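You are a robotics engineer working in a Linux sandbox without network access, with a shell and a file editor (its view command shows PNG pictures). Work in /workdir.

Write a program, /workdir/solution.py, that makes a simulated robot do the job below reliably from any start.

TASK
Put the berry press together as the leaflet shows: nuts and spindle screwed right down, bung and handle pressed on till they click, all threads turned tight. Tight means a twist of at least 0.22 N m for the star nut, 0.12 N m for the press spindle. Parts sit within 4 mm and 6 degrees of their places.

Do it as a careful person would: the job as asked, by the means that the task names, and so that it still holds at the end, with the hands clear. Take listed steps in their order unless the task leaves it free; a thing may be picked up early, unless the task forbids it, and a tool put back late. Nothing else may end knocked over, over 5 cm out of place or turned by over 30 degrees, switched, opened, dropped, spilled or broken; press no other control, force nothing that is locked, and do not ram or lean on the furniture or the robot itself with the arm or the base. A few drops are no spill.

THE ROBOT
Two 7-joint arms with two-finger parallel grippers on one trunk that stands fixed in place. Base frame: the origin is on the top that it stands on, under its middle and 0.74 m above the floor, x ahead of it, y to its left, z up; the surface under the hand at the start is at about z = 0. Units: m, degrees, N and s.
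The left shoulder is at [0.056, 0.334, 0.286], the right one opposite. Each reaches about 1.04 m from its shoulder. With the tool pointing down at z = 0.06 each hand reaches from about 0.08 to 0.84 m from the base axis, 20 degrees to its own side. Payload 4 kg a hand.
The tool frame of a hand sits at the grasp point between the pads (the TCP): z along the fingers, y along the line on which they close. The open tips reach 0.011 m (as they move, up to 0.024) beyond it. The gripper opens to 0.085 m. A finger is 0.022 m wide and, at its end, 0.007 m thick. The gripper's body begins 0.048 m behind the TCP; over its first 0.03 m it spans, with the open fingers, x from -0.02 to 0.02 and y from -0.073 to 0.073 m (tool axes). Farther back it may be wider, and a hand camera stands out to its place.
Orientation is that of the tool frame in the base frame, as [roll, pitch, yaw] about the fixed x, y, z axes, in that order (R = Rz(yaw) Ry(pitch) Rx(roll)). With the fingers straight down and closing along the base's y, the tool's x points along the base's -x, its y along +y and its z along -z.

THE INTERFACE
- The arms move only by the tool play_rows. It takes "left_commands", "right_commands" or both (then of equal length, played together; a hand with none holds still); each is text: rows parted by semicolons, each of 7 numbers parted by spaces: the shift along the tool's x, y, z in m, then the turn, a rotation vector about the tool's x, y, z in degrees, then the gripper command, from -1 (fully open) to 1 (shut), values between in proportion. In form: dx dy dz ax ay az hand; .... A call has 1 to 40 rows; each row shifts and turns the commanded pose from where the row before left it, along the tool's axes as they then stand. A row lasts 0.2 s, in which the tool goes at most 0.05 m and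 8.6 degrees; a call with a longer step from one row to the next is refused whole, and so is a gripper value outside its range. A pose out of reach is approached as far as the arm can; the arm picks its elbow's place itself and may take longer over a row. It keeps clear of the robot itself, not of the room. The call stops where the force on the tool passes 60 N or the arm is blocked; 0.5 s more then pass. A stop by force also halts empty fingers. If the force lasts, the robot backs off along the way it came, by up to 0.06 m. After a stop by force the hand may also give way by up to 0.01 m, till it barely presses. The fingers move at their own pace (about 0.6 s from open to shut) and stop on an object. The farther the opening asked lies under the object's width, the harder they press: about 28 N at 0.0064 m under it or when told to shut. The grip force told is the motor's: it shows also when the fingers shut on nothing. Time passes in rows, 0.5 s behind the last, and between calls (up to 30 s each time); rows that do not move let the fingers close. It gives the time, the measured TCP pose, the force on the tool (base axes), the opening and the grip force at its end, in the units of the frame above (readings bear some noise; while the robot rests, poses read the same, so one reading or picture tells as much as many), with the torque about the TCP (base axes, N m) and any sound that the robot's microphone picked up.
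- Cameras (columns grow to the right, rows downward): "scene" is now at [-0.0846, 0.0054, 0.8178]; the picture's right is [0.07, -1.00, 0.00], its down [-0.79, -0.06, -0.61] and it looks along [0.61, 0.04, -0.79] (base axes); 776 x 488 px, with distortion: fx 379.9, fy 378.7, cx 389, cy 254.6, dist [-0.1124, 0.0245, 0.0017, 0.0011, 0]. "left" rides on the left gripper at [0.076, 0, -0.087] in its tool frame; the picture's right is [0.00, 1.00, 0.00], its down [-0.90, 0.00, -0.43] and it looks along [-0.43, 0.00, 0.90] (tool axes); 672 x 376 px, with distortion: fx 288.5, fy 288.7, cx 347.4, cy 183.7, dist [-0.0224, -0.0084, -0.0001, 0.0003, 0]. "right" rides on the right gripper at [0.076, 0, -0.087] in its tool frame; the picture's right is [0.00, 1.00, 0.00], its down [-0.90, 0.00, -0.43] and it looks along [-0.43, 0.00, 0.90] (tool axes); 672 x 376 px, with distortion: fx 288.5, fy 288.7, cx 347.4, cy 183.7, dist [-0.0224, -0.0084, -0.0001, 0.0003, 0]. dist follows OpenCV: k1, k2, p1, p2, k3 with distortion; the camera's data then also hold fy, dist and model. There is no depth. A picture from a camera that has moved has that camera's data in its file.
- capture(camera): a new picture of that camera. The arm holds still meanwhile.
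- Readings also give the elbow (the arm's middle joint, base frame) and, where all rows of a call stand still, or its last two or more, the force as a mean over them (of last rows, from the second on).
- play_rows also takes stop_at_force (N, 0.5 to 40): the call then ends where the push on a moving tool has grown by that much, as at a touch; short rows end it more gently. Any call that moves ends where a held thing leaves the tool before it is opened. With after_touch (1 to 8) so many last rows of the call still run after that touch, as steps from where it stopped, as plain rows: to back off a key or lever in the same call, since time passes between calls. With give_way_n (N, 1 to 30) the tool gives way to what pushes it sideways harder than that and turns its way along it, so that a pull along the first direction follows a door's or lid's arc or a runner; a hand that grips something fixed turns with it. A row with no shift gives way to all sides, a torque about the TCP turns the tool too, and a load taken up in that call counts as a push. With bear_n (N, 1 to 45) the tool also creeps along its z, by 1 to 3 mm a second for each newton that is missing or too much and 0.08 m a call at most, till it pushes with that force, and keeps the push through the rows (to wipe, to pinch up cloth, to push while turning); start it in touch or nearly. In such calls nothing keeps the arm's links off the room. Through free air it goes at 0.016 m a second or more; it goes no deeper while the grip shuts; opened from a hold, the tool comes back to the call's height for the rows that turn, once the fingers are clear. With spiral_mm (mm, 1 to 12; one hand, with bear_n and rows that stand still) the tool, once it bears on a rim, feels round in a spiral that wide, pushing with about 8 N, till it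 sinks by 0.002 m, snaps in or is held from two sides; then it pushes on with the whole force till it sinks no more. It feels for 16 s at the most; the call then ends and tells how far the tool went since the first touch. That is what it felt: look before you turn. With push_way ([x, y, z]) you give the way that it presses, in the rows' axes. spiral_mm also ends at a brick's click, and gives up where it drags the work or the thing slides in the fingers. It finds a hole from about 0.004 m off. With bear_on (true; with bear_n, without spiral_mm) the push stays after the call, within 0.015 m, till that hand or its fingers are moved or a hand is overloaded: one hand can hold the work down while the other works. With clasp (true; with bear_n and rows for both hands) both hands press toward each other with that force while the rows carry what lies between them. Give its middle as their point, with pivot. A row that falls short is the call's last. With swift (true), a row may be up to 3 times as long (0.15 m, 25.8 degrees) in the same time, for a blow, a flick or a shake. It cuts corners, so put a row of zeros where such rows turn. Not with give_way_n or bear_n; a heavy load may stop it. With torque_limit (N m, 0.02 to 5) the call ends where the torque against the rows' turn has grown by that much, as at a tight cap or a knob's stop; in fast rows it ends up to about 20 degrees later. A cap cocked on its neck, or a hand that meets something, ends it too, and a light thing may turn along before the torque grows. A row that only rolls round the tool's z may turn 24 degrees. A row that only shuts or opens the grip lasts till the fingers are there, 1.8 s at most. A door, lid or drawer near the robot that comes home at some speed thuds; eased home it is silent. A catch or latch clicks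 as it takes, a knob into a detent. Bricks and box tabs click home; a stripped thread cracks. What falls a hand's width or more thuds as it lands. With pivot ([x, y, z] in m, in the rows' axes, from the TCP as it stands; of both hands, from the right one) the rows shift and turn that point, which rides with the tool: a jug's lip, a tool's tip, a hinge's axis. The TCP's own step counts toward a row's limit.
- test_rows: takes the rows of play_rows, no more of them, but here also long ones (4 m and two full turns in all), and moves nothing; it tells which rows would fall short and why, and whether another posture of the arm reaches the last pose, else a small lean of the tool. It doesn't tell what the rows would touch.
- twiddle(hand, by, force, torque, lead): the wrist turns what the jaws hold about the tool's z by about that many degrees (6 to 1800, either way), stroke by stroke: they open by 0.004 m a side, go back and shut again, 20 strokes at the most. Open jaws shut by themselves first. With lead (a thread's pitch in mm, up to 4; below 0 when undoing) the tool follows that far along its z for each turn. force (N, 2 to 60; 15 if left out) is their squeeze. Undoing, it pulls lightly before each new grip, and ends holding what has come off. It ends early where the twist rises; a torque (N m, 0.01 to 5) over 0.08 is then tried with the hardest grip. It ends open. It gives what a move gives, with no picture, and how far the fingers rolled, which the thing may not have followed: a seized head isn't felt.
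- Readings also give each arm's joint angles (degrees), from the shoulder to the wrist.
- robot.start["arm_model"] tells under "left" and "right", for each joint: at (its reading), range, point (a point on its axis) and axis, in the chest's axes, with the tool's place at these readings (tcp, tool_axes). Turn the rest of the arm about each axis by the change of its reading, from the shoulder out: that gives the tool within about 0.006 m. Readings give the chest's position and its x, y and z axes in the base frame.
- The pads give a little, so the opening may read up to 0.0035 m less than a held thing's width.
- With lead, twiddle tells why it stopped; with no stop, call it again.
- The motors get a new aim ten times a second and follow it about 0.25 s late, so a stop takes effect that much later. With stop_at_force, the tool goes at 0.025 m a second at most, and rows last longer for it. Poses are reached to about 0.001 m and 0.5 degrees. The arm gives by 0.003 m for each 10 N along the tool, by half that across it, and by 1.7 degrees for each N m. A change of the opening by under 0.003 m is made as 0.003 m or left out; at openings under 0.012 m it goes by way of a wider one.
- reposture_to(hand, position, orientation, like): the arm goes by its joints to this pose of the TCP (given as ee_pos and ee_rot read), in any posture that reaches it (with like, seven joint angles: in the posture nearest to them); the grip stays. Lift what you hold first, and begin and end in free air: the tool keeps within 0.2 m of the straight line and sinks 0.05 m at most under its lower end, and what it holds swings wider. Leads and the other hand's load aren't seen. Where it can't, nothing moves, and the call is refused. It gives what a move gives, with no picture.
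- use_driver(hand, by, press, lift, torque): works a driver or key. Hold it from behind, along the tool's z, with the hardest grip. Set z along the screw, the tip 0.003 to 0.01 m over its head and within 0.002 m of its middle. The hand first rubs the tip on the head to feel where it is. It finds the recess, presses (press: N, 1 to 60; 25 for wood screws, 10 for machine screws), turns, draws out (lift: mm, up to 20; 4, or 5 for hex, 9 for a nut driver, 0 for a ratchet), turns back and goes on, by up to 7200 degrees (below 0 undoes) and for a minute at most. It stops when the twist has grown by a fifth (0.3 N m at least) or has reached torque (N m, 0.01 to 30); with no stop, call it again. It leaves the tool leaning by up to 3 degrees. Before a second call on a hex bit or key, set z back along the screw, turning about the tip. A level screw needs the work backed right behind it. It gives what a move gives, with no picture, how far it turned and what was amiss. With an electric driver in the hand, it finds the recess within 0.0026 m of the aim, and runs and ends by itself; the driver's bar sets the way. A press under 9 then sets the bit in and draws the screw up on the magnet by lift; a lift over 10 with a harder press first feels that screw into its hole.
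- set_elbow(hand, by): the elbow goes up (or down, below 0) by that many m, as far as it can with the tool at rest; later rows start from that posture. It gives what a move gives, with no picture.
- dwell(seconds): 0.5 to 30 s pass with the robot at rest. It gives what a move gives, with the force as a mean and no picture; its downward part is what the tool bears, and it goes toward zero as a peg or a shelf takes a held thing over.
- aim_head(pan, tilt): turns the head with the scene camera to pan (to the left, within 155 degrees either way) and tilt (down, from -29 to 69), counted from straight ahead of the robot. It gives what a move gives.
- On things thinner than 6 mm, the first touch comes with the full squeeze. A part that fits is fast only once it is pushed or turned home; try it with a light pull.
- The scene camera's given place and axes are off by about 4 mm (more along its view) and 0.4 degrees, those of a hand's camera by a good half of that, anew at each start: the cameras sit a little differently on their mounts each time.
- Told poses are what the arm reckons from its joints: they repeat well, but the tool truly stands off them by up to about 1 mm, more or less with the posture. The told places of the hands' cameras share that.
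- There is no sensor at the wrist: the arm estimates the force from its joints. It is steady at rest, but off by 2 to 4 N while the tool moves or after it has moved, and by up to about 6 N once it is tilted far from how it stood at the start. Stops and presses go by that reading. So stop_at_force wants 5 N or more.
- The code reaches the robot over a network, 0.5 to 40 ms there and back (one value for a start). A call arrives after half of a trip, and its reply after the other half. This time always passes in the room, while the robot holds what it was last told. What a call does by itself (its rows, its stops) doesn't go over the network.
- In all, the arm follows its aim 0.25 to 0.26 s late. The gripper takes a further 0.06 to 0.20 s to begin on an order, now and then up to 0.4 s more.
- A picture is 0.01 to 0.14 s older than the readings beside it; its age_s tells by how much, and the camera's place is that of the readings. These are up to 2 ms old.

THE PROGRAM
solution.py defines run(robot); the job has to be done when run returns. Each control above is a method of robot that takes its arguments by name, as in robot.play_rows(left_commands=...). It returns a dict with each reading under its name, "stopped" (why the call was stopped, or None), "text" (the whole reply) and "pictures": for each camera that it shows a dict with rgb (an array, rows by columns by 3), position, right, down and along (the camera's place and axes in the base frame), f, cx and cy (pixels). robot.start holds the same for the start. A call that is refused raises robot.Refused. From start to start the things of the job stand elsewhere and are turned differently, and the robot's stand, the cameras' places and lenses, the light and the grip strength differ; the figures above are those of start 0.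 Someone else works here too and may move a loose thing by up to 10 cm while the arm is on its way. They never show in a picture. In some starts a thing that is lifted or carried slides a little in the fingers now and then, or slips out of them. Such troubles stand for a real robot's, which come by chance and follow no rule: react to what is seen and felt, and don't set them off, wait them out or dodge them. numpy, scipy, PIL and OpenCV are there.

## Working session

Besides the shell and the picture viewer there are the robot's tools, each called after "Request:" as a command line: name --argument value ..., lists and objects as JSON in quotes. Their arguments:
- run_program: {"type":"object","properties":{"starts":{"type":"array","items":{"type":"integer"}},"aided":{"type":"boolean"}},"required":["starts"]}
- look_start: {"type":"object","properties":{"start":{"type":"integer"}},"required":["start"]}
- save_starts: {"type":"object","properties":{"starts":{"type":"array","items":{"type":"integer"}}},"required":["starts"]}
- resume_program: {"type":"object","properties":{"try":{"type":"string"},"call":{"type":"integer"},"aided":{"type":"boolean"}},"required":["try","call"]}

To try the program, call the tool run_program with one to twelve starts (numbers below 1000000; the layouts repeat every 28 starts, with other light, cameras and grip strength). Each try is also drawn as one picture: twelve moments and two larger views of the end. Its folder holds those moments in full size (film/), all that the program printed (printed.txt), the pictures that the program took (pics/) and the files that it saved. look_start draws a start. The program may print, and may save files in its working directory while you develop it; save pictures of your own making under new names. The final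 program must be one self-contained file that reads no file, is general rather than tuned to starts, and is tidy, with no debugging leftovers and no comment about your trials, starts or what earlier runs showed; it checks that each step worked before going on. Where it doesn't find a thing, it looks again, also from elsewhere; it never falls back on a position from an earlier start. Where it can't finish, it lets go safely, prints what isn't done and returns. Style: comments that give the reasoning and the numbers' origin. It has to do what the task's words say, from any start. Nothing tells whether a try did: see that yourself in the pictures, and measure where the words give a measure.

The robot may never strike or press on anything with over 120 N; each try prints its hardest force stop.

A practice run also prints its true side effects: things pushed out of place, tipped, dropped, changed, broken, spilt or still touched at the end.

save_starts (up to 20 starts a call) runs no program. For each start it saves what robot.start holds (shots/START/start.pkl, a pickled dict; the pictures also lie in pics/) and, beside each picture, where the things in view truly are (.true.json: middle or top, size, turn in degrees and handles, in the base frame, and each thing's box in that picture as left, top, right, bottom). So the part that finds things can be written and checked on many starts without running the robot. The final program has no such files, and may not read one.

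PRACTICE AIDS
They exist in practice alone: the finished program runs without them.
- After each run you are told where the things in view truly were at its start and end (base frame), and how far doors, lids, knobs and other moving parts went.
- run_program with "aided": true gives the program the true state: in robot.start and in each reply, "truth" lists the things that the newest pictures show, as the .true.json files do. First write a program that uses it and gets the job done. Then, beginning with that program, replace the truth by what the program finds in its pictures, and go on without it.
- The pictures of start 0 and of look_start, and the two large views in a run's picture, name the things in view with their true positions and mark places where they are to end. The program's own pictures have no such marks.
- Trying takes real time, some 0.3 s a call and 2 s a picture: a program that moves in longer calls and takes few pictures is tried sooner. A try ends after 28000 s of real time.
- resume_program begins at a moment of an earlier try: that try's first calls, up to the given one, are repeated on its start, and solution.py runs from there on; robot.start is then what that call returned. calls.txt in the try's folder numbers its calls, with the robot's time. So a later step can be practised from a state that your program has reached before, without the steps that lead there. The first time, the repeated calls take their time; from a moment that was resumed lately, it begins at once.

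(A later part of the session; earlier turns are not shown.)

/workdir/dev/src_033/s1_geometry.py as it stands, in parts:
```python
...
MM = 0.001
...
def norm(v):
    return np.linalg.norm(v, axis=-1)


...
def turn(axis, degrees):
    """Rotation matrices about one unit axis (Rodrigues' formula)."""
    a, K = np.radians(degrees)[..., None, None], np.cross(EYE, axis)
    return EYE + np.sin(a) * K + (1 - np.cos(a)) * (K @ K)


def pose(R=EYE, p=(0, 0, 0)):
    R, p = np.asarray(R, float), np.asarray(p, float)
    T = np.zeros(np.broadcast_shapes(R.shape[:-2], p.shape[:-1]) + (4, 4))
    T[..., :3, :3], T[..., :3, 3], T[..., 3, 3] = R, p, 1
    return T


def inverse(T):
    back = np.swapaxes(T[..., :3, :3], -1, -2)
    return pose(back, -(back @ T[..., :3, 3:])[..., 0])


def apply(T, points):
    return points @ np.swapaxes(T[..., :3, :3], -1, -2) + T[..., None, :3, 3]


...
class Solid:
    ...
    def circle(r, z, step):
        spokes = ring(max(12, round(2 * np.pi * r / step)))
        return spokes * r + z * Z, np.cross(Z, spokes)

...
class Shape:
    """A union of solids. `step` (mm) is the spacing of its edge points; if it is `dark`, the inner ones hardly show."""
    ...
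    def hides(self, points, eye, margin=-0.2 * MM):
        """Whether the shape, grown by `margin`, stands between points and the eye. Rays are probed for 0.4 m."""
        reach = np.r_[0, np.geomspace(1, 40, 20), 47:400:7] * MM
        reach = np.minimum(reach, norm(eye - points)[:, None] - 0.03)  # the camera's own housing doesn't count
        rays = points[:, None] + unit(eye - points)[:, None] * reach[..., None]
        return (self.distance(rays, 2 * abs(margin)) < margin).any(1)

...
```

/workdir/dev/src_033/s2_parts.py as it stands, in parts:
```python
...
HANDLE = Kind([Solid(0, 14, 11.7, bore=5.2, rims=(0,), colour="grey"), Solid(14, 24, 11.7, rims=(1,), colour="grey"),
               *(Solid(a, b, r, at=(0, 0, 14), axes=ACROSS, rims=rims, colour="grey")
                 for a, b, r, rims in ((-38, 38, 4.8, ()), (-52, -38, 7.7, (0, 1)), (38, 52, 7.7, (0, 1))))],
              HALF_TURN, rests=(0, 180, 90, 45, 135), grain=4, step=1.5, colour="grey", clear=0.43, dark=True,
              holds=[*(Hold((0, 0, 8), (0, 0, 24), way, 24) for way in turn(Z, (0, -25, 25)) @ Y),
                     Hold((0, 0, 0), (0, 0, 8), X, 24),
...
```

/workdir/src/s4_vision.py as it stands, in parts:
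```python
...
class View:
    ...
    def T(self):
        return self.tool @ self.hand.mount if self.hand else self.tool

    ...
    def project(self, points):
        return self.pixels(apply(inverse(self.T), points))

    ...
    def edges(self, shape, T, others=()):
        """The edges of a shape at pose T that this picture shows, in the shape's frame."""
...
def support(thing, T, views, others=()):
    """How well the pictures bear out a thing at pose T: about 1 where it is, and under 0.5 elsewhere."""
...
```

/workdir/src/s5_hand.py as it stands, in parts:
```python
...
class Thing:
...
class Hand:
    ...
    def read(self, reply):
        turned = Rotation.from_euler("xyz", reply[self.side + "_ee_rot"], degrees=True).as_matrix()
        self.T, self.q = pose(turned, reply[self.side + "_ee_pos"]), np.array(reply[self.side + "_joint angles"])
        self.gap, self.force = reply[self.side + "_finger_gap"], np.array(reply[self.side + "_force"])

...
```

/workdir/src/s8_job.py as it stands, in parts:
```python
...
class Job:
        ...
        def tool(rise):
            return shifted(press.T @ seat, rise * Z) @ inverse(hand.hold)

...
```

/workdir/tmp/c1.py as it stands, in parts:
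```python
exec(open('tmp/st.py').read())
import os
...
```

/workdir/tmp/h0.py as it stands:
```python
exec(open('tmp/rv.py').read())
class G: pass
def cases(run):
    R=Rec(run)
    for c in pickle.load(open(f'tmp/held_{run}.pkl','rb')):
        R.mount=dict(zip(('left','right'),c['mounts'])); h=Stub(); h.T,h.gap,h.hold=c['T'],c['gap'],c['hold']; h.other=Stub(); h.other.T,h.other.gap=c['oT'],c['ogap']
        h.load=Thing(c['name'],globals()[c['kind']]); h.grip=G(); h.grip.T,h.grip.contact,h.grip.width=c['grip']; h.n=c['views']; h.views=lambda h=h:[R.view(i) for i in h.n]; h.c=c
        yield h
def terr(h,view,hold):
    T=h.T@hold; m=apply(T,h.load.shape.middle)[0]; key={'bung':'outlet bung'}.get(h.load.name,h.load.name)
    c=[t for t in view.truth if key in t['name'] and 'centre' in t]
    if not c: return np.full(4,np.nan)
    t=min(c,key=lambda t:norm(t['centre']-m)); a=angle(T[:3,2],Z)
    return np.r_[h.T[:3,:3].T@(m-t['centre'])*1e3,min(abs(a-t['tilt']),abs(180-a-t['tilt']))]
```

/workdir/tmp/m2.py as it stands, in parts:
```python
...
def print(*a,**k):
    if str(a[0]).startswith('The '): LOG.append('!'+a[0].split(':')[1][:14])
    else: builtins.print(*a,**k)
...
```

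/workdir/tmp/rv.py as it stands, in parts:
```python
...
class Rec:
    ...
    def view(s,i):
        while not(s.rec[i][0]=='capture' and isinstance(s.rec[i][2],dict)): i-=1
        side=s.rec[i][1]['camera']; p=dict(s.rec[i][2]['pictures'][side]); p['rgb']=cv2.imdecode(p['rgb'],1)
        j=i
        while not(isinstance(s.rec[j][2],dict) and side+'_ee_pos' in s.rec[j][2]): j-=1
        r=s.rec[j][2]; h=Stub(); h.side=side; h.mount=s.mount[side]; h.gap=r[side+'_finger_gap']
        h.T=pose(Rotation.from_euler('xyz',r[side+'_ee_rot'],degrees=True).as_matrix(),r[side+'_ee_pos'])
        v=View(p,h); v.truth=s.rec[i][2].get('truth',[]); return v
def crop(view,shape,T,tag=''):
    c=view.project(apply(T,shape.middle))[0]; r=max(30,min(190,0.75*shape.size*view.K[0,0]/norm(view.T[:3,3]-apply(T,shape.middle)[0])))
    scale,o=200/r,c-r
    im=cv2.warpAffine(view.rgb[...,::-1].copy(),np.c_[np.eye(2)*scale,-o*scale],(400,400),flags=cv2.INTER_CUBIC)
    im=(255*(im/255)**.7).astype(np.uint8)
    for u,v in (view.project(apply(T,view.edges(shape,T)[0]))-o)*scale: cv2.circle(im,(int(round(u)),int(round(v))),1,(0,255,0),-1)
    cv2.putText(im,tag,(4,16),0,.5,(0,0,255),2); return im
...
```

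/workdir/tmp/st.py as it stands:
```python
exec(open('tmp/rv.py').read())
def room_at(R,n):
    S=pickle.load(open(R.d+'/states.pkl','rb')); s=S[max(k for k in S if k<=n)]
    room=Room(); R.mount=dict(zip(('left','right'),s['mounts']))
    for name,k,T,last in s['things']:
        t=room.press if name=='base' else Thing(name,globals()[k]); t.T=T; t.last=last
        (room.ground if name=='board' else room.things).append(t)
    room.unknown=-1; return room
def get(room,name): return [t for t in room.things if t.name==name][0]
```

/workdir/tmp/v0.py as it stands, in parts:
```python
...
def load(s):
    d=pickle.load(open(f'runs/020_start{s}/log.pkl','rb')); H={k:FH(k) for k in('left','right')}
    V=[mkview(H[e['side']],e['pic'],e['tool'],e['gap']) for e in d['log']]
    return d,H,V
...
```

View /workdir/tmp/a.png

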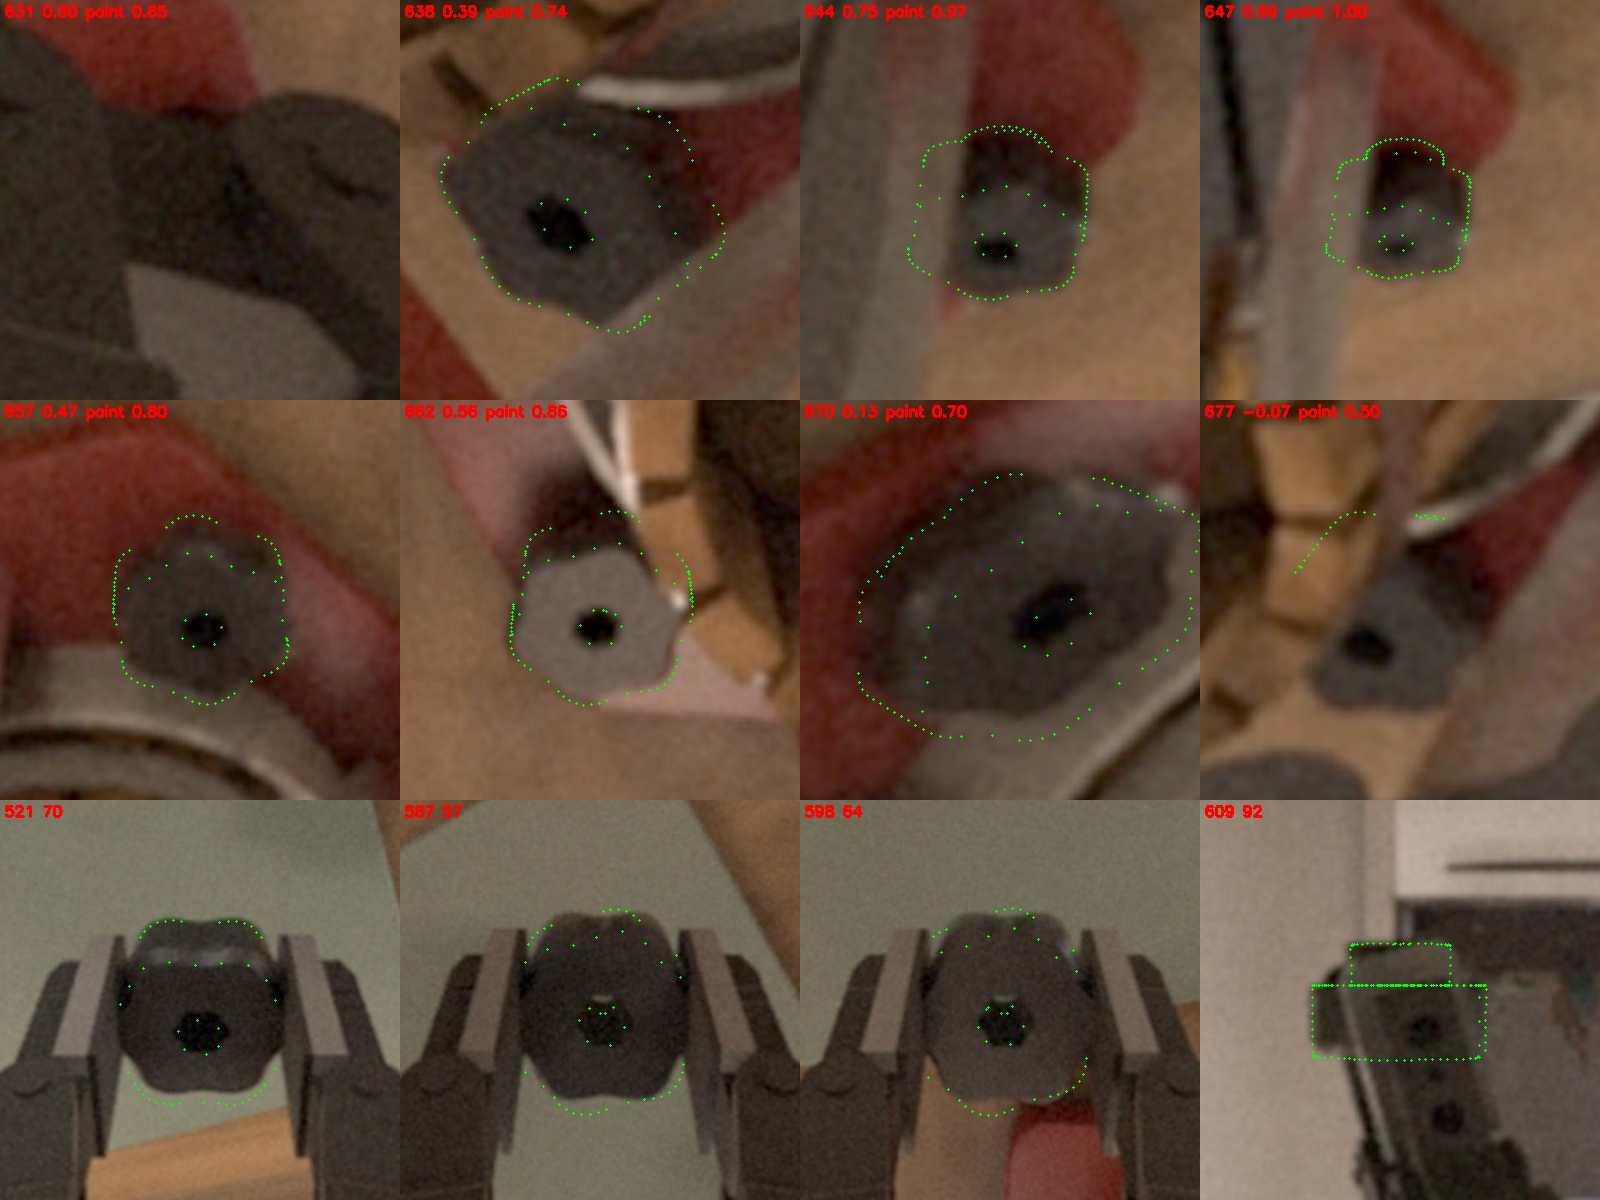

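View /workdir/tmp/b.png

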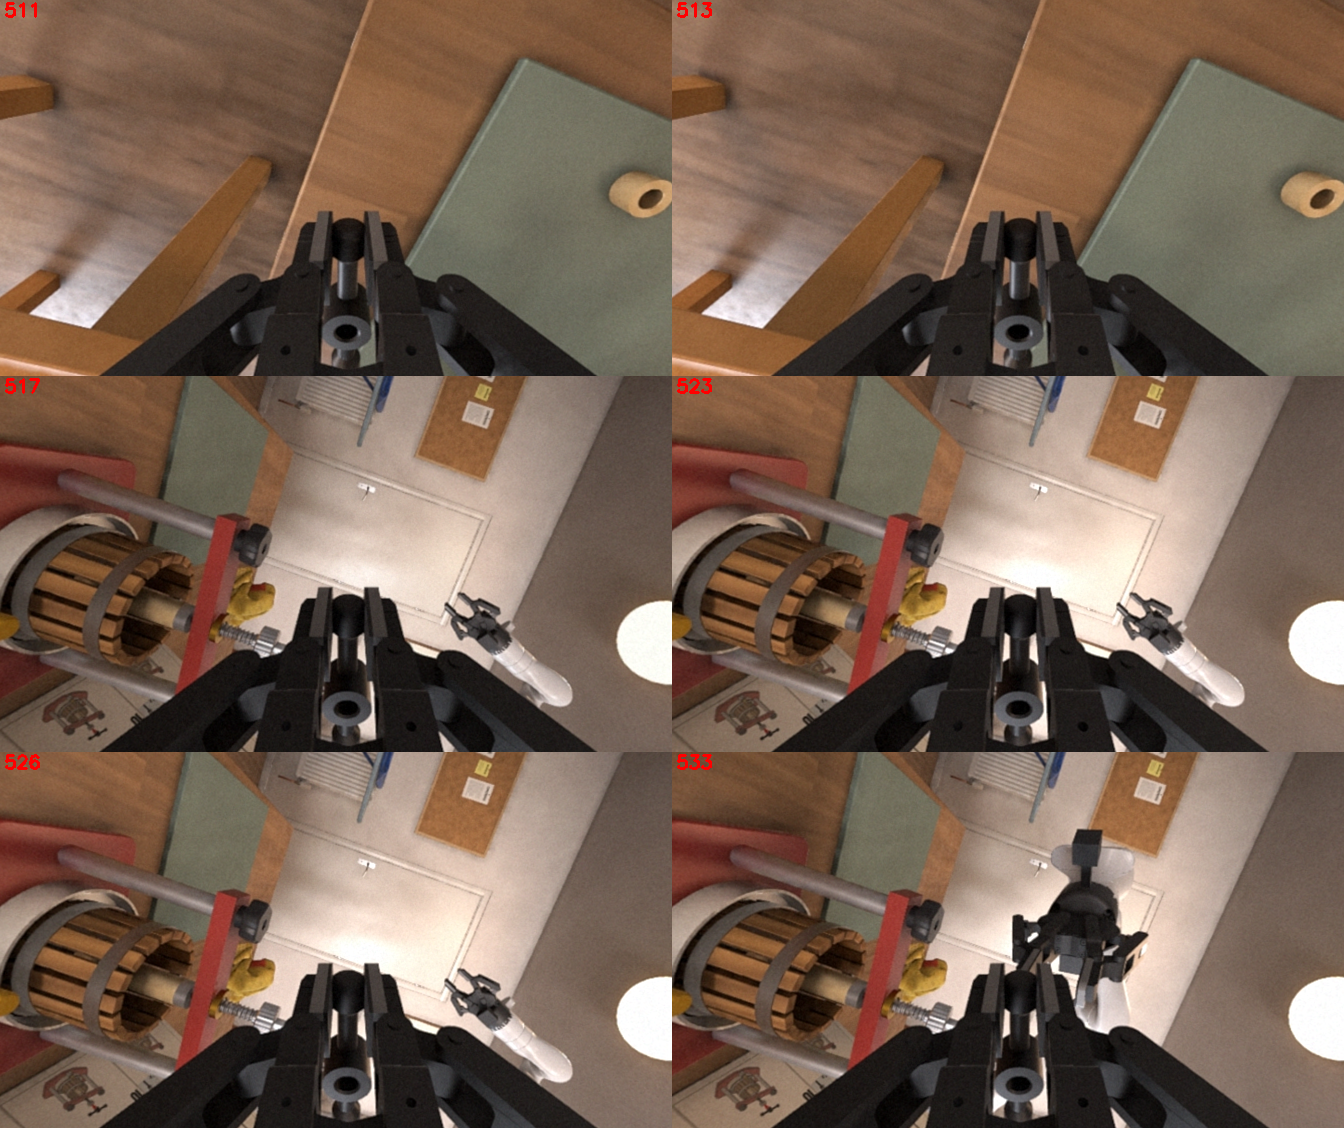

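```bash
cd /workdir; export OMP_NUM_THREADS=1 OPENBLAS_NUM_THREADS=1; cat > tmp/n2.py <<'E'
exec(open('tmp/st.py').read())
R=Rec('033_start23'); S=pickle.load(open(R.d+'/states.pkl','rb')); room=room_at(R,511)
s=S[511]; gT,contact,w,hold=s['loads'][0]; part=Thing('handle',HANDLE); ims=[]
print(contact)
for i in (511,517):
    v=R.view(i); T=v.tool@inverse(gT)
    ro=T@contact@pose(turn(X,range(-30,31,4)))@inverse(contact)
    print(np.array([support(part,t,[v]) for t in ro]))
    for k in (0,-10):
        t=T@contact@pose(turn(X,k))@inverse(contact); ims.append(crop(v,HANDLE.shape,t,f'{i} {k}'))
ims=[cv2.resize(im,None,fx=1,fy=1) for im in ims]
v=R.view(511); T=v.tool@inverse(gT); im=cv2.resize(v.rgb[200:376,270:420,::-1],None,fx=5,fy=5,interpolation=cv2.INTER_CUBIC); im=(255*(im/255)**.6).astype(np.uint8); im2=im.copy()
for I,k in ((im,0),(im2,-10)):
  t=T@contact@pose(turn(X,k))@inverse(contact)
  for u,vv in (v.project(apply(t,v.edges(HANDLE.shape,t)[0]))+.5-(270,200))*5: cv2.circle(I,(int(u),int(vv)),2,(0,255,0),-1)
cv2.imwrite('tmp/a.png',np.hstack([im,im2]))
E
python tmp/n2.py; grep -n "def grips_of" -A42 src/s7_plans.py
```

```text
[[1.   0.   0.   0.05]
 [0.   1.   0.   0.  ]
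 [0.   0.   1.   0.01]
 [0.   0.   0.   1.  ]]
[0.14 0.13 0.14 0.15 0.16 0.22 0.19 0.16 0.16 0.11 0.15 0.16 0.15 0.18 0.19 0.15]
[0.19 0.17 0.2  0.21 0.18 0.2  0.18 0.18 0.2  0.19 0.2  0.22 0.2  0.19 0.17 0.17]
44:def grips_of(kind, stretch=25):
45-    """The grips on each of the kind's holds: from every 15 degrees, at each depth, on each `stretch` (mm) of it."""
46-    grips = []
47-    for a, b, way, width, shaky in kind.holds:
48-        line, along, width = np.linspace(a, b, round(math.dist(a, b)) + 1) * MM, unit(np.subtract(b, a)), width * MM
49-        # A place on the line is put on the pad, so far from its end and so far beside its middle.
50-        places, depths, sides = np.array([(place, *spot) for place in range(0, len(line), 2 + len(line) // 40)
51-                                          for spot in ((3.5, 0), (6, 0), (9, 0), (13, 0), (3.5, 7), (3.5, -7))]).T
52-        for closing, pitch in itertools.product((way, -way) if any(a[:2]) else (way,), range(0, 360, 15)):
53-            R = turn(closing, pitch) @ np.c_[np.cross(along, closing), closing, -along]
54-            T = pose(R, line[places.astype(int)] - np.c_[sides * MM, 0 * sides, tip(width) - depths * MM] @ R.T)
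55-            on_pad = (apply(inverse(T), line) - Z * tip(width)) / MM
56-            touched = (np.abs(on_pad[..., 0]) <= 11) & (np.abs(on_pad[..., 2] + 18.7) <= 18.7)
57-            length = touched.sum(1)
58-            middles, centred = touched @ line / length[:, None], (on_pad * touched[..., None]).sum(1) / length[:, None]
59-            # A good grip has a long contact, well inside the pad and near the part's middle.
60-            cost = (200 / length - 100 / centred[:, 2] - 0.6 * centred[:, 2] + 2 * np.abs(centred[:, 0])
61-                    + 0.3 * norm(middles - kind.shape.middle) / MM + shaky)
62-            kept = {}
63-            for i in np.argsort(cost):
64-                key = places[i] // stretch, depths[i], sides[i]
65-                if length[i] >= 6 and key not in kept and all(norm(T[i, :3, 3] - g.T[:3, 3]) > 1.5 * MM for g in kept.values()):
66-                    grip = Grip(T[i], pose(np.c_[along, closing, np.cross(along, closing)], middles[i]), width, cost[i])
67-                    if grip.fits(kind):
68-                        kept[key] = grip
69-            grips += kept.values()
70-    return grips
71-
72-
73-def seating(hand, part, grip, hold, least=0.003):
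74-    """The best way for a hand to fit a part that it holds so, with `least` to spare round the hand:
75-    (cost, the part's pose in the press, a posture over it), or None."""
76-    if not part.lean and norm(grip.contact[:2, 3]) > 0.005:  # a push or twist has to go through the part's axis
77-        return None
78-    press, seats, width = part.press, part.seat @ part.kind.symmetries, grip.width
79-    leans = angle((seats @ inverse(hold))[:, :3, 2], -Z)
80-    seats, leans = seats[leans < part.lean + 7], leans[leans < part.lean + 7]
81-    rises = np.outer(np.r_[np.linspace(max(part.above(), HOVER), 0.012, 4), 0], Z)
82-    found = []
83-    for cost, i, q in hand.ranked(shifted(press.T @ seats @ inverse(hold), rises[0]), 1.5 * leans):
84-        if len(found) > 7 or found and cost + 5 > min(f[0] for f in found):
85-            break
86-        path = shifted(press.T @ seats[i], rises)
```

View /workdir/tmp/a.png

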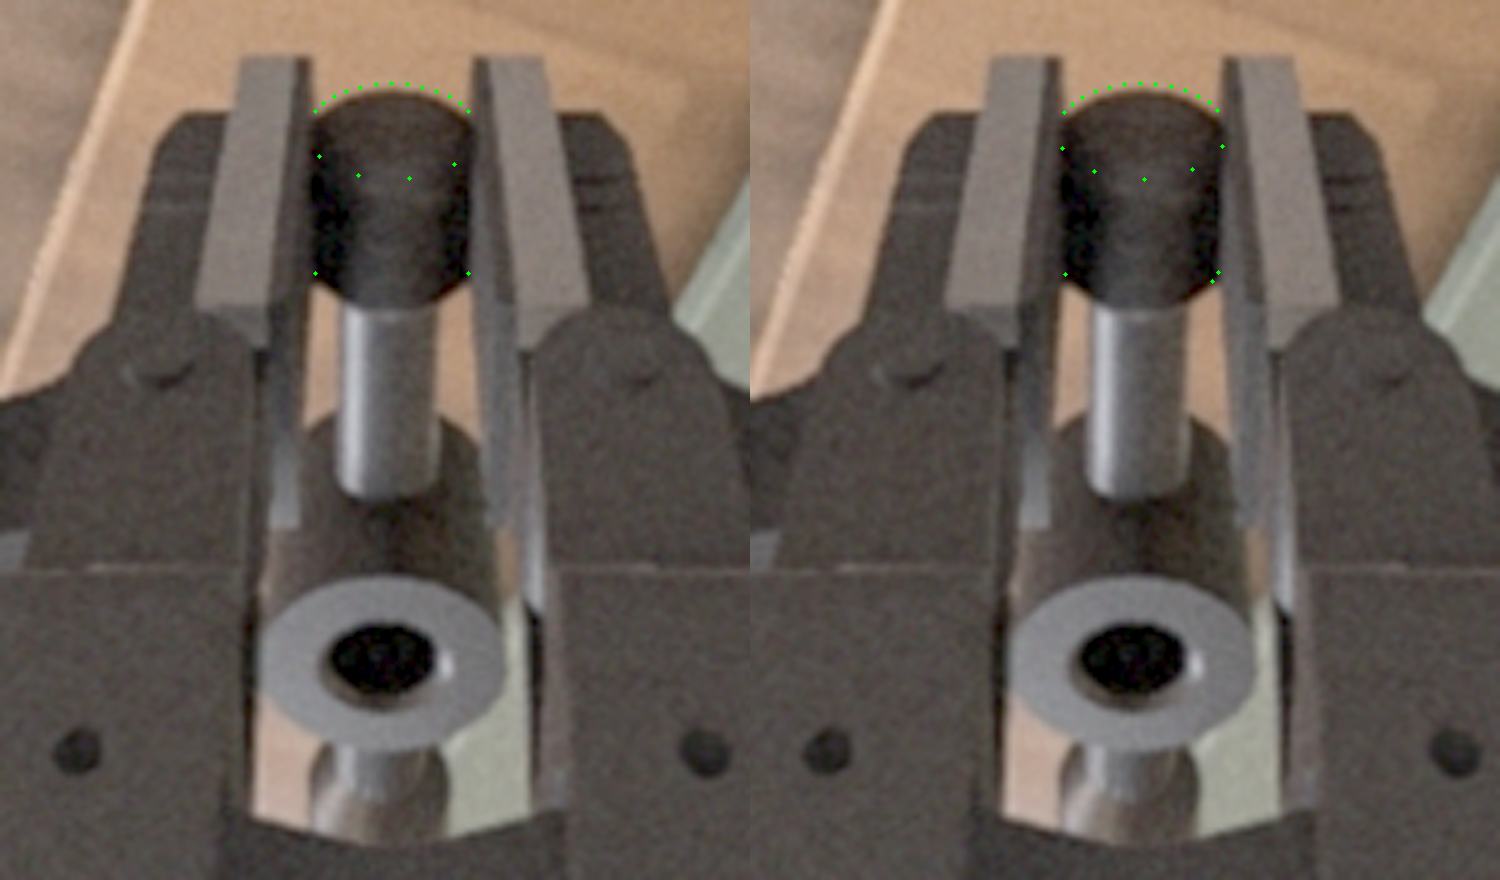

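```bash
cd /workdir; cat src/s3_arm.py; sed -n '/^class Solid/,$p' src/s1_geometry.py
```

```text
# ---------------------------------------------------------------------------------------------------
# The robot's own shape and kinematics.

OPEN = 0.085
SPARE = 0.011  # the fingers open this much wider than a part
DOWN = np.diag([-1.0, 1.0, -1.0])  # fingers straight down, camera looking along the base's x
# The hand camera's nominal mount, as the task gives it: 25.5 degrees off the fingers' direction.
MOUNT = pose(turn(Y, -25.47) @ turn(Z, 90), (0.0757, 0, -0.0867))


def tip(gap):
    """How far the finger tips reach past the TCP: they swing on 57 mm links, 11 mm open to 24 mm shut."""
    return math.sqrt(0.057 ** 2 - (gap / 2 - 0.0055) ** 2) - 0.033


@functools.lru_cache(None)
def gripper(gap_mm):
    """The hand at an opening, in the tool frame: (the two fingers, all that is behind them)."""
    half, end = gap_mm / 2, tip(gap_mm * MM) / MM
    knuckle = np.interp(gap_mm, (0, 85), (62, 69)), np.interp(gap_mm, (0, 85), (-64, -87))
    pad = [(half, end), (half + 7, end), (half + 7, end - 37.5), (half, end - 37.5)]
    finger = box(half + 7, half + 14, end - 45, end - 6)
    links = [(half + 3, end - 39), (half + 15, end - 35), (half + 32, end - 47), knuckle, (38, -93), (5, -80)]
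    fingers = [Solid(-11, 11, outline=np.multiply(o, (s, 1)), axes=ACROSS) for o in (pad, finger) for s in (1, -1)]
    body = [Solid(-19.5, 19.5, outline=np.multiply(links, (s, 1)), axes=ACROSS) for s in (1, -1)]
    body += [Solid(-70, -48, outline=box(-20, 20, -20, 20)), Solid(-140, -70, 40), Solid(-260, -140, 47),
             Solid(-105, -70, outline=box(40, 94, -16, 16)),  # the camera
             Solid(-115, -80, outline=box(-60, -35, -17, 17)), Solid(-170, -140, outline=box(30, 75, -47, 47))]
    return Shape(fingers, 2), Shape(body, 6)


def hand_at(gap):
    return gripper(round(min(max(gap, 0), OPEN) / MM))


class Arm:
    """Kinematics of one 7-joint arm, for stacks of postures."""

    RADIUS = 0.06  # of the links at their thickest, the joints

    def __init__(self, start, side):
        model, chest = start["arm_model"][side], np.array(start["chest position"])
        self.at, self.range = np.array(model["at"]), np.array(model["range"])
        self.pivots, self.axes = np.array(model["point"]) + chest, unit(model["axis"])
        self.tool = pose(Rotation.from_matrix(np.array(model["tool_axes"]).T).as_matrix(), model["tcp"] + chest)
        # With all joints at 0 the arm stands straight up: that gives its lengths and each joint's sense.
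        places, tools, axes = (v[0] for v in self.forward(np.zeros((1, 7))))
        self.shoulder = np.r_[places[0, :2], places[1, 2]]
        self.upper, self.fore, self.hand = np.diff(np.r_[places[1::2, 2], tools[2, 3]])
        self.sense = np.sign([axis @ way for axis, way in zip(axes, (Z, Y, Z, Y, Z, Y, Z))])
        self.upright, self.outward = tools[:3, :3], np.sign(self.shoulder[1])

    def forward(self, q):
        """The joints' places, the tool's pose and the joints' axes."""
        T, places, axes = np.tile(np.eye(4), (len(q), 1, 1)), [], []
        for pivot, axis, change in zip(self.pivots, self.axes, (q - self.at).T):
            places.append(T[:, :3, :3] @ pivot + T[:, :3, 3])
            axes.append(T[:, :3, :3] @ axis)
            R = turn(axis, change)
            T = T @ pose(R, pivot - R @ pivot)
        return np.stack(places, 1), T @ self.tool, np.stack(axes, 1)

    def ideal(self, T, swivel, flip):
        """Joint angles of an arm without sideways offsets. Swivel 0 is elbow up, above 0 it goes outward."""
        wrist = T[:, :3, 3] - self.hand * T[:, :3, 2] - self.shoulder
        span, way = norm(wrist), unit(wrist)
        bend = np.degrees(np.arccos(np.clip(
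            (span ** 2 - self.upper ** 2 - self.fore ** 2) / (2 * self.upper * self.fore), -1, 1)))
        along = np.minimum((self.upper ** 2 - self.fore ** 2 + span ** 2) / (2 * span), self.upper - 1e-6)
        up, a = unit(Z - way * way[:, 2:]), np.radians(swivel)[:, None]
        elbow = along[:, None] * way + np.sqrt(self.upper ** 2 - along ** 2)[:, None] * (
            np.cos(a) * up + np.sin(a) * np.cross(up, way) * self.outward)

        def bearing(v):
            return np.degrees(np.arctan2(v[:, 1], v[:, 0]))

        pan, lift = bearing(elbow), angle(elbow, Z)
        R = turn(Z, pan) @ turn(Y, lift)
        roll = bearing(np.einsum("nji,nj->ni", R, wrist - elbow))
        W = np.swapaxes(R @ turn(Z, roll) @ turn(Y, bend), 1, 2) @ T[:, :3, :3] @ self.upright.T
        return np.c_[pan, lift, roll, bend, bearing(W[:, :, 2] * flip[:, None]), angle(W[:, :, 2], Z) * flip,
                     bearing(W[:, 2] * (-1, 1, 1) * flip[:, None])] * self.sense

    def solve(self, T, swivel, flip):
        """Joint angles for poses. A second pass makes up for the real links' offsets of a few mm."""
        miss = T[:, :3, 3] - self.forward(self.ideal(T, swivel, flip))[1][:, :3, 3]
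        return self.ideal(shifted(T, miss), swivel, flip)

    def strain(self, q):
        """A cost that grows near the joints' ends and the stretched elbow; infinite within 8 degrees of them."""
        room = np.minimum(q - self.range[:, 0], self.range[:, 1] - q)
        return np.where(room.min(-1) < 8, np.inf, (np.maximum(0, 35 - room) ** 2).sum(-1) / 10)

    def postures(self, T):
        """For each pose a choice of postures, and a cost of each that favours a high elbow and a bent wrist."""
        swivel = np.array([-15, 5, 25, 45, 65])
        q = self.solve(np.repeat(T, 5, 0), np.tile(swivel, len(T)), np.ones(5 * len(T))).reshape(len(T), 5, 7)
        return q, self.strain(q) + 1.5 * np.abs(swivel - 10) + 4 * np.maximum(0, 25 - np.abs(q[..., 5]))

    def follow(self, q, T):
        """The postures at poses T if the arm goes there from posture q with its elbow kept as it is."""
        _, elbow, wrist = self.forward(q[None])[0][0, 1::2] - self.shoulder
        way = unit(wrist)
        up = unit(Z - way * way[2])
        swivel = math.degrees(math.atan2(elbow @ np.cross(up, way) * self.outward, elbow @ up))
        return self.solve(T, np.full(len(T), swivel), np.full(len(T), np.sign(q[5] * self.sense[5])))

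    def spine(self, q):
        """Points along the upper arm (but for the shoulder, which stays where it is), the forearm and the wrist."""
        shoulder, elbow, wrist, flange = np.moveaxis(self.forward(q)[0][:, (1, 3, 5, 6), None], 1, 0)
        share = np.linspace(0.125, 1, 8)[:, None]
        return np.concatenate([shoulder + share[2:] * (elbow - shoulder), elbow + share * (wrist - elbow),
                               wrist + share[2:6:2] * (flange - wrist)], 1)
class Solid:
    """A cone frustum (radius r, or r to r1) or a prism (outline), from z0 to z1, in mm.

    It may have a round bore; `at` and `axes` place it in its thing. `rims` and `sides` say which of
    its edges show in a picture, and `colour` names its paint (None: bare steel, which mirrors).
    """

    def __init__(self, z0, z1, r=None, r1=None, outline=None, bore=0, at=(0, 0, 0), axes=EYE,
                 rims=(0, 1), sides=True, colour=None):
        self.z, self.bore, self.T = np.array([z0, z1]) * MM, bore * MM, pose(axes, np.array(at) * MM)
        self.rims, self.sides, self.colour, self.round = rims, sides, colour, outline is None
        if self.round:
            self.r = np.array([r, r1 or r]) * MM
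        else:
            self.corners = np.c_[outline, np.zeros(len(outline))] * MM
            self.normals = unit(np.cross(np.roll(self.corners, -1, 0) - self.corners, Z))
            self.normals *= np.sign((self.corners[0] - self.corners.mean(0)) @ self.normals[0])
            self.offsets = (self.normals @ self.corners.T).max(1)  # for distances, hollows are filled in

    def moved(self, T):
        solid = copy.copy(self)
        solid.T = T @ self.T
        return solid

    def distance(self, points):
        """Signed distance of points from the surface, below 0 inside."""
        p = (points - self.T[:3, 3]) @ self.T[:3, :3]
        z, radius = p[..., 2], np.hypot(p[..., 0], p[..., 1])
        if self.round:
            side = radius - np.interp(z, self.z, self.r)
        else:
            side = np.max([p @ normal - offset for normal, offset in zip(self.normals, self.offsets)], 0)
        if self.bore:
            side = np.maximum(side, self.bore - radius)
        end = np.maximum(self.z[0] - z, z - self.z[1])
        return np.where((side > 0) & (end > 0), np.hypot(side, end), np.maximum(side, end))

    @staticmethod
    def line(a, b, step):
        count = max(1, round(norm(b - a) / step))
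        return a + np.outer((np.arange(count) + 0.5) / count, b - a), np.tile(unit(b - a), (count, 1))

    @staticmethod
    def circle(r, z, step):
        spokes = ring(max(12, round(2 * np.pi * r / step)))
        return spokes * r + z * Z, np.cross(Z, spokes)

    def rim(self, z, step):
        if self.round:
            return [self.circle(np.interp(z, self.z, self.r), z, step)]
        corners = self.corners + z * Z
        return [self.line(a, b, step) for a, b in zip(corners, np.roll(corners, -1, 0))]

    def edges(self, eye, step):
        """Points on the rims and on the contour as seen from `eye`, and the edges' directions there."""
        found = [(np.zeros((0, 3)), np.zeros((0, 3)))]
        for z in self.z[list(self.rims)]:
            found += self.rim(z, step) + ([self.circle(self.bore, z, step)] if self.bore else [])
        eye = (eye - self.T[:3, 3]) @ self.T[:3, :3] * (1, 1, 0)
        if self.sides and self.round and norm(eye) > 1.2 * self.r[0]:
            grazing = math.degrees(math.acos(self.r[0] / norm(eye)))
            for spoke in turn(Z, (-grazing, grazing)) @ unit(eye):
                found.append(self.line(*(np.outer(self.r, spoke) + np.outer(self.z, Z)), step))
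        elif self.sides and not self.round:
            facing = self.normals @ eye > self.offsets
            for corner in self.corners[facing != np.roll(facing, 1)]:
                found.append(self.line(*(corner + np.outer(self.z, Z)), step))
        points, directions = map(np.concatenate, zip(*found))
        return apply(self.T, points), directions @ self.T[:3, :3].T

    def surface(self, step):
        """Points about `step` apart all over the outside, and in a bore that a finger can enter."""
        layers = []
        for z in np.linspace(*self.z, math.ceil(np.ptp(self.z) / step) + 1):
            layers += [points for points, _ in self.rim(z, step)] + ([] if self.round else [self.corners + z * Z])
            layers += [self.circle(self.bore, z, step)[0]] if self.bore > 0.02 else []
        low, high = bounds(np.concatenate(layers))
        spans = (np.linspace(a, b, math.ceil((b - a) / step) + 1)[1:-1] for a, b in zip(low[:2], high[:2]))
        ends = apply(self.T, np.array(list(itertools.product(*spans, self.z))).reshape(-1, 3))
        return np.r_[apply(self.T, np.concatenate(layers)), ends[self.distance(ends) < 1e-6]]


class Shape:
    """A union of solids. `step` (mm) is the spacing of its edge points; if it is `dark`, the inner ones hardly show."""

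    def __init__(self, solids, step=2, dark=False):
        self.solids, self.step, self.dark = solids, step * MM, dark
        surfaces = [solid.surface(max(0.006, 2 * self.step)) for solid in solids]
        self.points, self.bounds = np.concatenate(surfaces), [bounds(points) for points in surfaces]
        self.low, self.high = bounds(self.points)
        self.middle, self.size = (self.low + self.high) / 2, norm(self.high - self.low)

    def distance(self, points, far=1.0):
        """Signed distance of points from the shape; those beyond `far` just get that value."""
        within = np.abs(points - self.middle) < self.high - self.middle + far
        near = within[..., 0] & within[..., 1] & within[..., 2]
        result = np.full(near.shape, far)
        if near.any():
            points = points[near]
            low, high = bounds(points)
            result[near] = np.min([result[near]] + [solid.distance(points) for solid, (a, b) in zip(self.solids, self.bounds)
                                                    if min(*(high - a), *(b - low)) > -far], 0)
        return result

    def hides(self, points, eye, margin=-0.2 * MM):
        """Whether the shape, grown by `margin`, stands between points and the eye. Rays are probed for 0.4 m."""
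        reach = np.r_[0, np.geomspace(1, 40, 20), 47:400:7] * MM
        reach = np.minimum(reach, norm(eye - points)[:, None] - 0.03)  # the camera's own housing doesn't count
        rays = points[:, None] + unit(eye - points)[:, None] * reach[..., None]
        return (self.distance(rays, 2 * abs(margin)) < margin).any(1)

    def edges(self, eye):
        """The edge points that show from `eye`, and the edges' directions there."""
        points, directions = map(np.concatenate, zip(*[s.edges(eye, self.step) for s in self.solids]))
        shown = ~self.hides(points, eye)
        if self.dark:  # only every third point is kept of those that have the thing itself behind them
            shown &= ~self.hides(points, 2 * points - eye) | (np.arange(len(points)) % 3 == 0)
        return points[shown], directions[shown]
```

```bash
cd /workdir; export OMP_NUM_THREADS=1 OPENBLAS_NUM_THREADS=1; cat > tmp/n3.py <<'E'
exec(open('tmp/st.py').read())
R=Rec('033_start23'); S=pickle.load(open(R.d+'/states.pkl','rb')); room=room_at(R,511)
gT,contact,w,hold=S[511]['loads'][0]
v=R.view(511); T=v.tool@inverse(gT); print(gT); print(v.hand.gap)
P,D=HANDLE.shape.edges(apply(inverse(T),v.T[:3,3])[0]); print(len(P)); L=apply(inverse(gT),P); eye=v.hand.mount[:3,3]
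for sh,_ in v.own:
    for s in sh.solids: print(s.z,Shape([s]).hides(L,eye,1*MM).sum())
print(norm(apply(T,HANDLE.shape.middle)[0]-v.tool[:3,3]),HANDLE.shape.size/2+.03)
E
python tmp/n3.py
```

```text
[[ 1.    0.   -0.    0.05]
 [ 0.    1.    0.    0.  ]
 [ 0.    0.    1.   -0.  ]
 [ 0.    0.    0.    1.  ]]
0.0167
225
[-0.01  0.01] 26
[-0.01  0.01] 27
[-0.01  0.01] 0
[-0.01  0.01] 0
[-0.02  0.02] 0
[-0.02  0.02] 0
[-0.07 -0.05] 72
[-0.14 -0.07] 3
[-0.26 -0.14] 0
[-0.1  -0.07] 178
[-0.12 -0.08] 0
[-0.17 -0.14] 0
0.04868519054225041 0.08463414683144599
```

```bash
cd /workdir; cat tmp/replay2.py; echo -----; cat tmp/h1.py; ls tmp/*.pkl
```

```text
# replays a recorded run with the sources of that run and saves the cases of fit_held
import sys,pickle,glob,time
ver=sys.argv[1][:3]
exec(''.join(open(f).read() for f in sorted(glob.glob(f'dev/src_{ver}/s[1-9]*.py'))))
src=open('tmp/replay.py').read(); exec(src[src.index('class End'):src.index('for run in')])
run=sys.argv[1]; rb=Replay(run); job=Job(rb); C=[]
_i=View.__init__
def init(v,*a): _i(v,*a); v.n=rb.i
View.__init__=init
K={v:k for k,v in globals().items() if isinstance(v,Kind)}
_f=fit_held
def fit_held(h,views):
    C.append(dict(mounts=[x.mount for x in job.hands],T=h.T,gap=h.gap,hold=h.hold,oT=h.other.T,ogap=h.other.gap,name=h.load.name,kind=K[h.load.kind],grip=(h.grip.T,h.grip.contact,h.grip.width),views=[v.n for v in views]))
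    return _f(h,views)
try:
    job.survey()
    while job.todo: job.install(job.todo[0]); del job.todo[0]
except End as e: print('ended',e)
pickle.dump(C,open(f'tmp/held_{run}.pkl','wb')); print(run,len(C))
-----
exec(open('tmp/h0.py').read())
import time,sys
for run in sys.argv[1:]:
  for h in cases(run):
    v=h.views(); t=time.process_time()
    s0,a=fit_held(h,v,41) if 0 else (0,0)
    s,hold=fit_held(h,v)
    if s<0.75 or h.load.name=='ram':
        s2,h2=fit_held(h,v,40)
        print(run[4:],h.n,h.load.name,f'{s:.2f}',terr(h,v[-1],hold),f'| wide {s2:.2f}',terr(h,v[-1],h2),f'{time.process_time()-t:.1f}s')
tmp/c1.pkl
tmp/found1.pkl
tmp/found2.pkl
tmp/found21.pkl
tmp/found24.pkl
tmp/found26.pkl
tmp/found6.pkl
tmp/held_026_start12.pkl
tmp/held_026_start21.pkl
tmp/held_026_start24.pkl
tmp/held_026_start26.pkl
tmp/held_026_start3.pkl
tmp/held_028_start10.pkl
tmp/held_028_start11.pkl
tmp/sv_024_start0.pkl
tmp/sv_025_start1.pkl
tmp/sv_025_start2.pkl
tmp/sv_025_start21.pkl
tmp/sv_025_start24.pkl
tmp/sv_025_start26.pkl
tmp/sv_025_start6.pkl
```

```bash
cd /workdir; sed -n '/ATTEMPT handle/,/DONE handle/p' runs/033_start27/log.txt | cut -c1-165 | grep -v "bear_n" | head -60
```

```text
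[  1583 #545 c 164] ATTEMPT handle
[  1583 #545 c 172]   pick handle ('left', 24, array([ 6.6,  3.1, 28.7]), array([-0.5, -0.2, -0.9]), 'lean', 30)
[  1601 #552 c 172]   search handle r0.01 n1 -> 1.26 mid [845.4 387.8  20. ] tilt 0 err [ 0.4 -0.2 -1. ]
[  1601 #552 c 172]   confirm handle 1.30 d [-0.  -0.6 -0. ] r [ 0.4 -0.1  0. ] mid [845.4 387.9  20.2] tilt 0 err [ 0.4 -0.1 -0.8]
[  1607 #555 c 172]   closed left 23.8 of 24
[  1610 #558 c 172]   held handle 0.34  vs grip d [-0. -0.  0.] r [-7.   0.  12.1] mid [845.2 387.5  79.3] tilt 1 err [ 0.2 -0.5 -1.7]
[  1610 #558 c 172]   put_down
[  1618 #563 c 174]   held handle 0.16  vs grip d [0.1 0.  0.1] r [-6.9 -0.4 11.9] mid [355.7 -42.4  89.6] tilt 0 err [-1.3 -1.4 -3.4]
[  1629 #566 c 174]   pick handle ('left', 24, array([ 0. ,  0. , 29.6]), array([ 0.,  0., -1.]), 'lean', 0)
[  1633 #570 c 174]   search handle r0.01 n1 -> 0.77 mid [355.9 -41.7  20. ] tilt 0 err [-0.1  0.3 -1. ]
[  1633 #570 c 174]   confirm handle 0.79 d [-0.   1.  -0.1] r [0.  0.4 1.3] mid [355.9 -41.7  19.9] tilt 0 err [-0.1  0.3 -1.1]
[  1639 #573 c 174]   closed left 23.8 of 24
[  1643 #576 c 174]   held handle 0.05  vs grip d [0. 0. 0.] r [-0. -0. 14.] mid [356.1 -41.3  79.3] tilt 1 err [ 0.1 -0.3 -1.7]
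[  1648 #578 c 175]     reposture_to {'hand': 'left', 'position': [0.5308695652872089, 0.05767815059306352, 0.28503631580764255], 'orientation': [179.98973481413623,
[  1648 #578 c 175] TROUBLE in insert : it has left the fingers
[  1648 #578 c 175] ATTEMPT handle
[  1648 #578 c 175]   locate
[  1668 #587 c 175]   seated handle n3 0.09 off 0.2 1.3 0.2 mid [530.9  57.7 232.5] tilt 0 err [ 50.9 104.7 220.5]
[  1685 #596 c 176]   search handle r0.18 n3 -> 0.59 mid [480.3 -47.4  10.7] tilt 90 err [ 0.3 -0.4 -1.3]
[  1697 #602 c 178]   search handle r0.02 n3 -> 0.58 mid [480.  -47.2  10.7] tilt 90 err [ 0.  -0.2 -1.3]
[  1706 #606 c 179]   search handle r0.02 n3 -> 0.63 mid [479.9 -47.3  11.8] tilt 88 err [-0.1 -0.3 -0.2]
[  1706 #606 c 184]   pick handle None
[  1706 #606 c 208]   pick handle None
[  1706 #606 c 208] TROUBLE in attempt : no hand can get at it
[  1706 #606 c 208] ATTEMPT handle
[  1706 #606 c 208]   locate
[  1766 #619 c 209]   seated handle n3 -0.00 off 0.4 0.8 0.1 mid [530.8  57.2 232.1] tilt 0 err [ 50.8 104.2 220.1]
[  1791 #631 c 211]   search handle r0.18 n3 -> 0.79 mid [479.9 -46.9  10.9] tilt 90 err [-0.1  0.1 -1.1]
[  1799 #634 c 212]   search handle r0.02 n3 -> 0.71 mid [479.7 -47.   11.8] tilt 91 err [-0.3  0.  -0.2]
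[  1807 #637 c 213]   search handle r0.02 n3 -> 0.77 mid [479.7 -46.9  11.1] tilt 90 err [-0.3  0.1 -0.9]
[  1807 #637 c 227]   pick handle ('right', 16, array([48.2, 20.9, 10.3]), array([-0.5, -0.9,  0.2]), 'lean', 31)
[  1827 #641 c 227]   search handle r0.01 n1 -> 1.00 mid [481.  -48.2  10.8] tilt 90 err [ 1.  -1.2 -1.2]
[  1827 #641 c 227]   confirm handle 1.06 d [ 1.  -1.1  0.2] r [-0.5 -0.7 -0.8] mid [480.7 -48.   11.3] tilt 90 err [ 0.7 -1.  -0.7]
[  1833 #644 c 227]   closed right 16.9 of 16
[  1845 #648 c 227]   held handle 0.79  vs grip d [ 0.  0. -0.] r [12.1  0.   7. ] mid [481.6 -47.5 268.1] tilt 76 err [ 1.6 -0.5 -1.9]
[  1845 #648 c 227] TROUBLE in attempt : it has slid in the fingers
[  1845 #648 c 227] ATTEMPT handle
[  1846 #650 c 228]   held handle 0.93  vs grip d [ 0.3 -0.1  0.2] r [15.8  0.5  8.8] mid [482.1 -47.7 268.4] tilt 72 err [ 2.1 -0.7 -1.6]
[  1846 #650 c 232]   pass_over
[  1858 #654 c 233]   held handle 0.96  vs grip d [ 0.3 -0.1  0.2] r [15.8  0.5  8.7] mid [284.  -71.2 211.6] tilt 72 err [ 0.   0.8 -2.4]
[  1867 #661 c 233]   HELD2 handle 0.80 vs grip d [-1.4 -0.1  0.7] r [3.3 3.2 1.6] mid [283.9 -71.7 213.4] tilt 82 err [-0.1  0.3 -0.6]
[  1872 #664 c 233]   closed left 24.8 of 24
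[  1880 #670 c 233]   held handle 0.02  vs grip d [-0. -0.  0.] r [-0. -0. 14.] mid [282.9 -73.  213.2] tilt 82 err [-0.1 -1.   0.2]
[  1888 #675 c 234]   held handle 0.07  vs grip d [-0.   0.4 -0. ] r [ 0.1  0.8 12.5] mid [531.6  57.  267.5] tilt 0 err [ 0.6  0.  -0.5]
[  1888 #675 c 234]   press 0.91 d [-0.2  0.3 -0. ] r [ 0.   0.  -0.1] at [530.8  57.6  -0.7]
[  1891 #678 c 234]   held handle 0.08  vs grip d [0.1 0.3 0. ] r [ 0.1  0.2 12.5] mid [530.5  57.6 259.3] tilt 0 err [ 0.5  0.6 -0.7]
[  1891 #678 c 235]   press 0.86 d [ 0.2  0.3 -0. ] r [ 0. -0. -0.] at [531.   57.9  -0.8]
[  1896 #680 c 235]     play_rows {'stop_at_force': 7} ['stopped in row 15 (left hand): the force on the '] p [531.2  57.5 252. ] F [ 0.   2.3 -0.7] gap 24.1
[  1899 #683 c 235]   inserted off 0.8 -2.1 0.0 cost 87
[  1899 #683 c 235]   press_home
[  1908 #692 c 235]   seated handle n1 1.06 off 0.4 0.1 0.3 mid [531.5  57.9 231.3] tilt 0 err [ 0.5 -0.1 -2.7]
[  1908 #692 c 235] DONE handle
```

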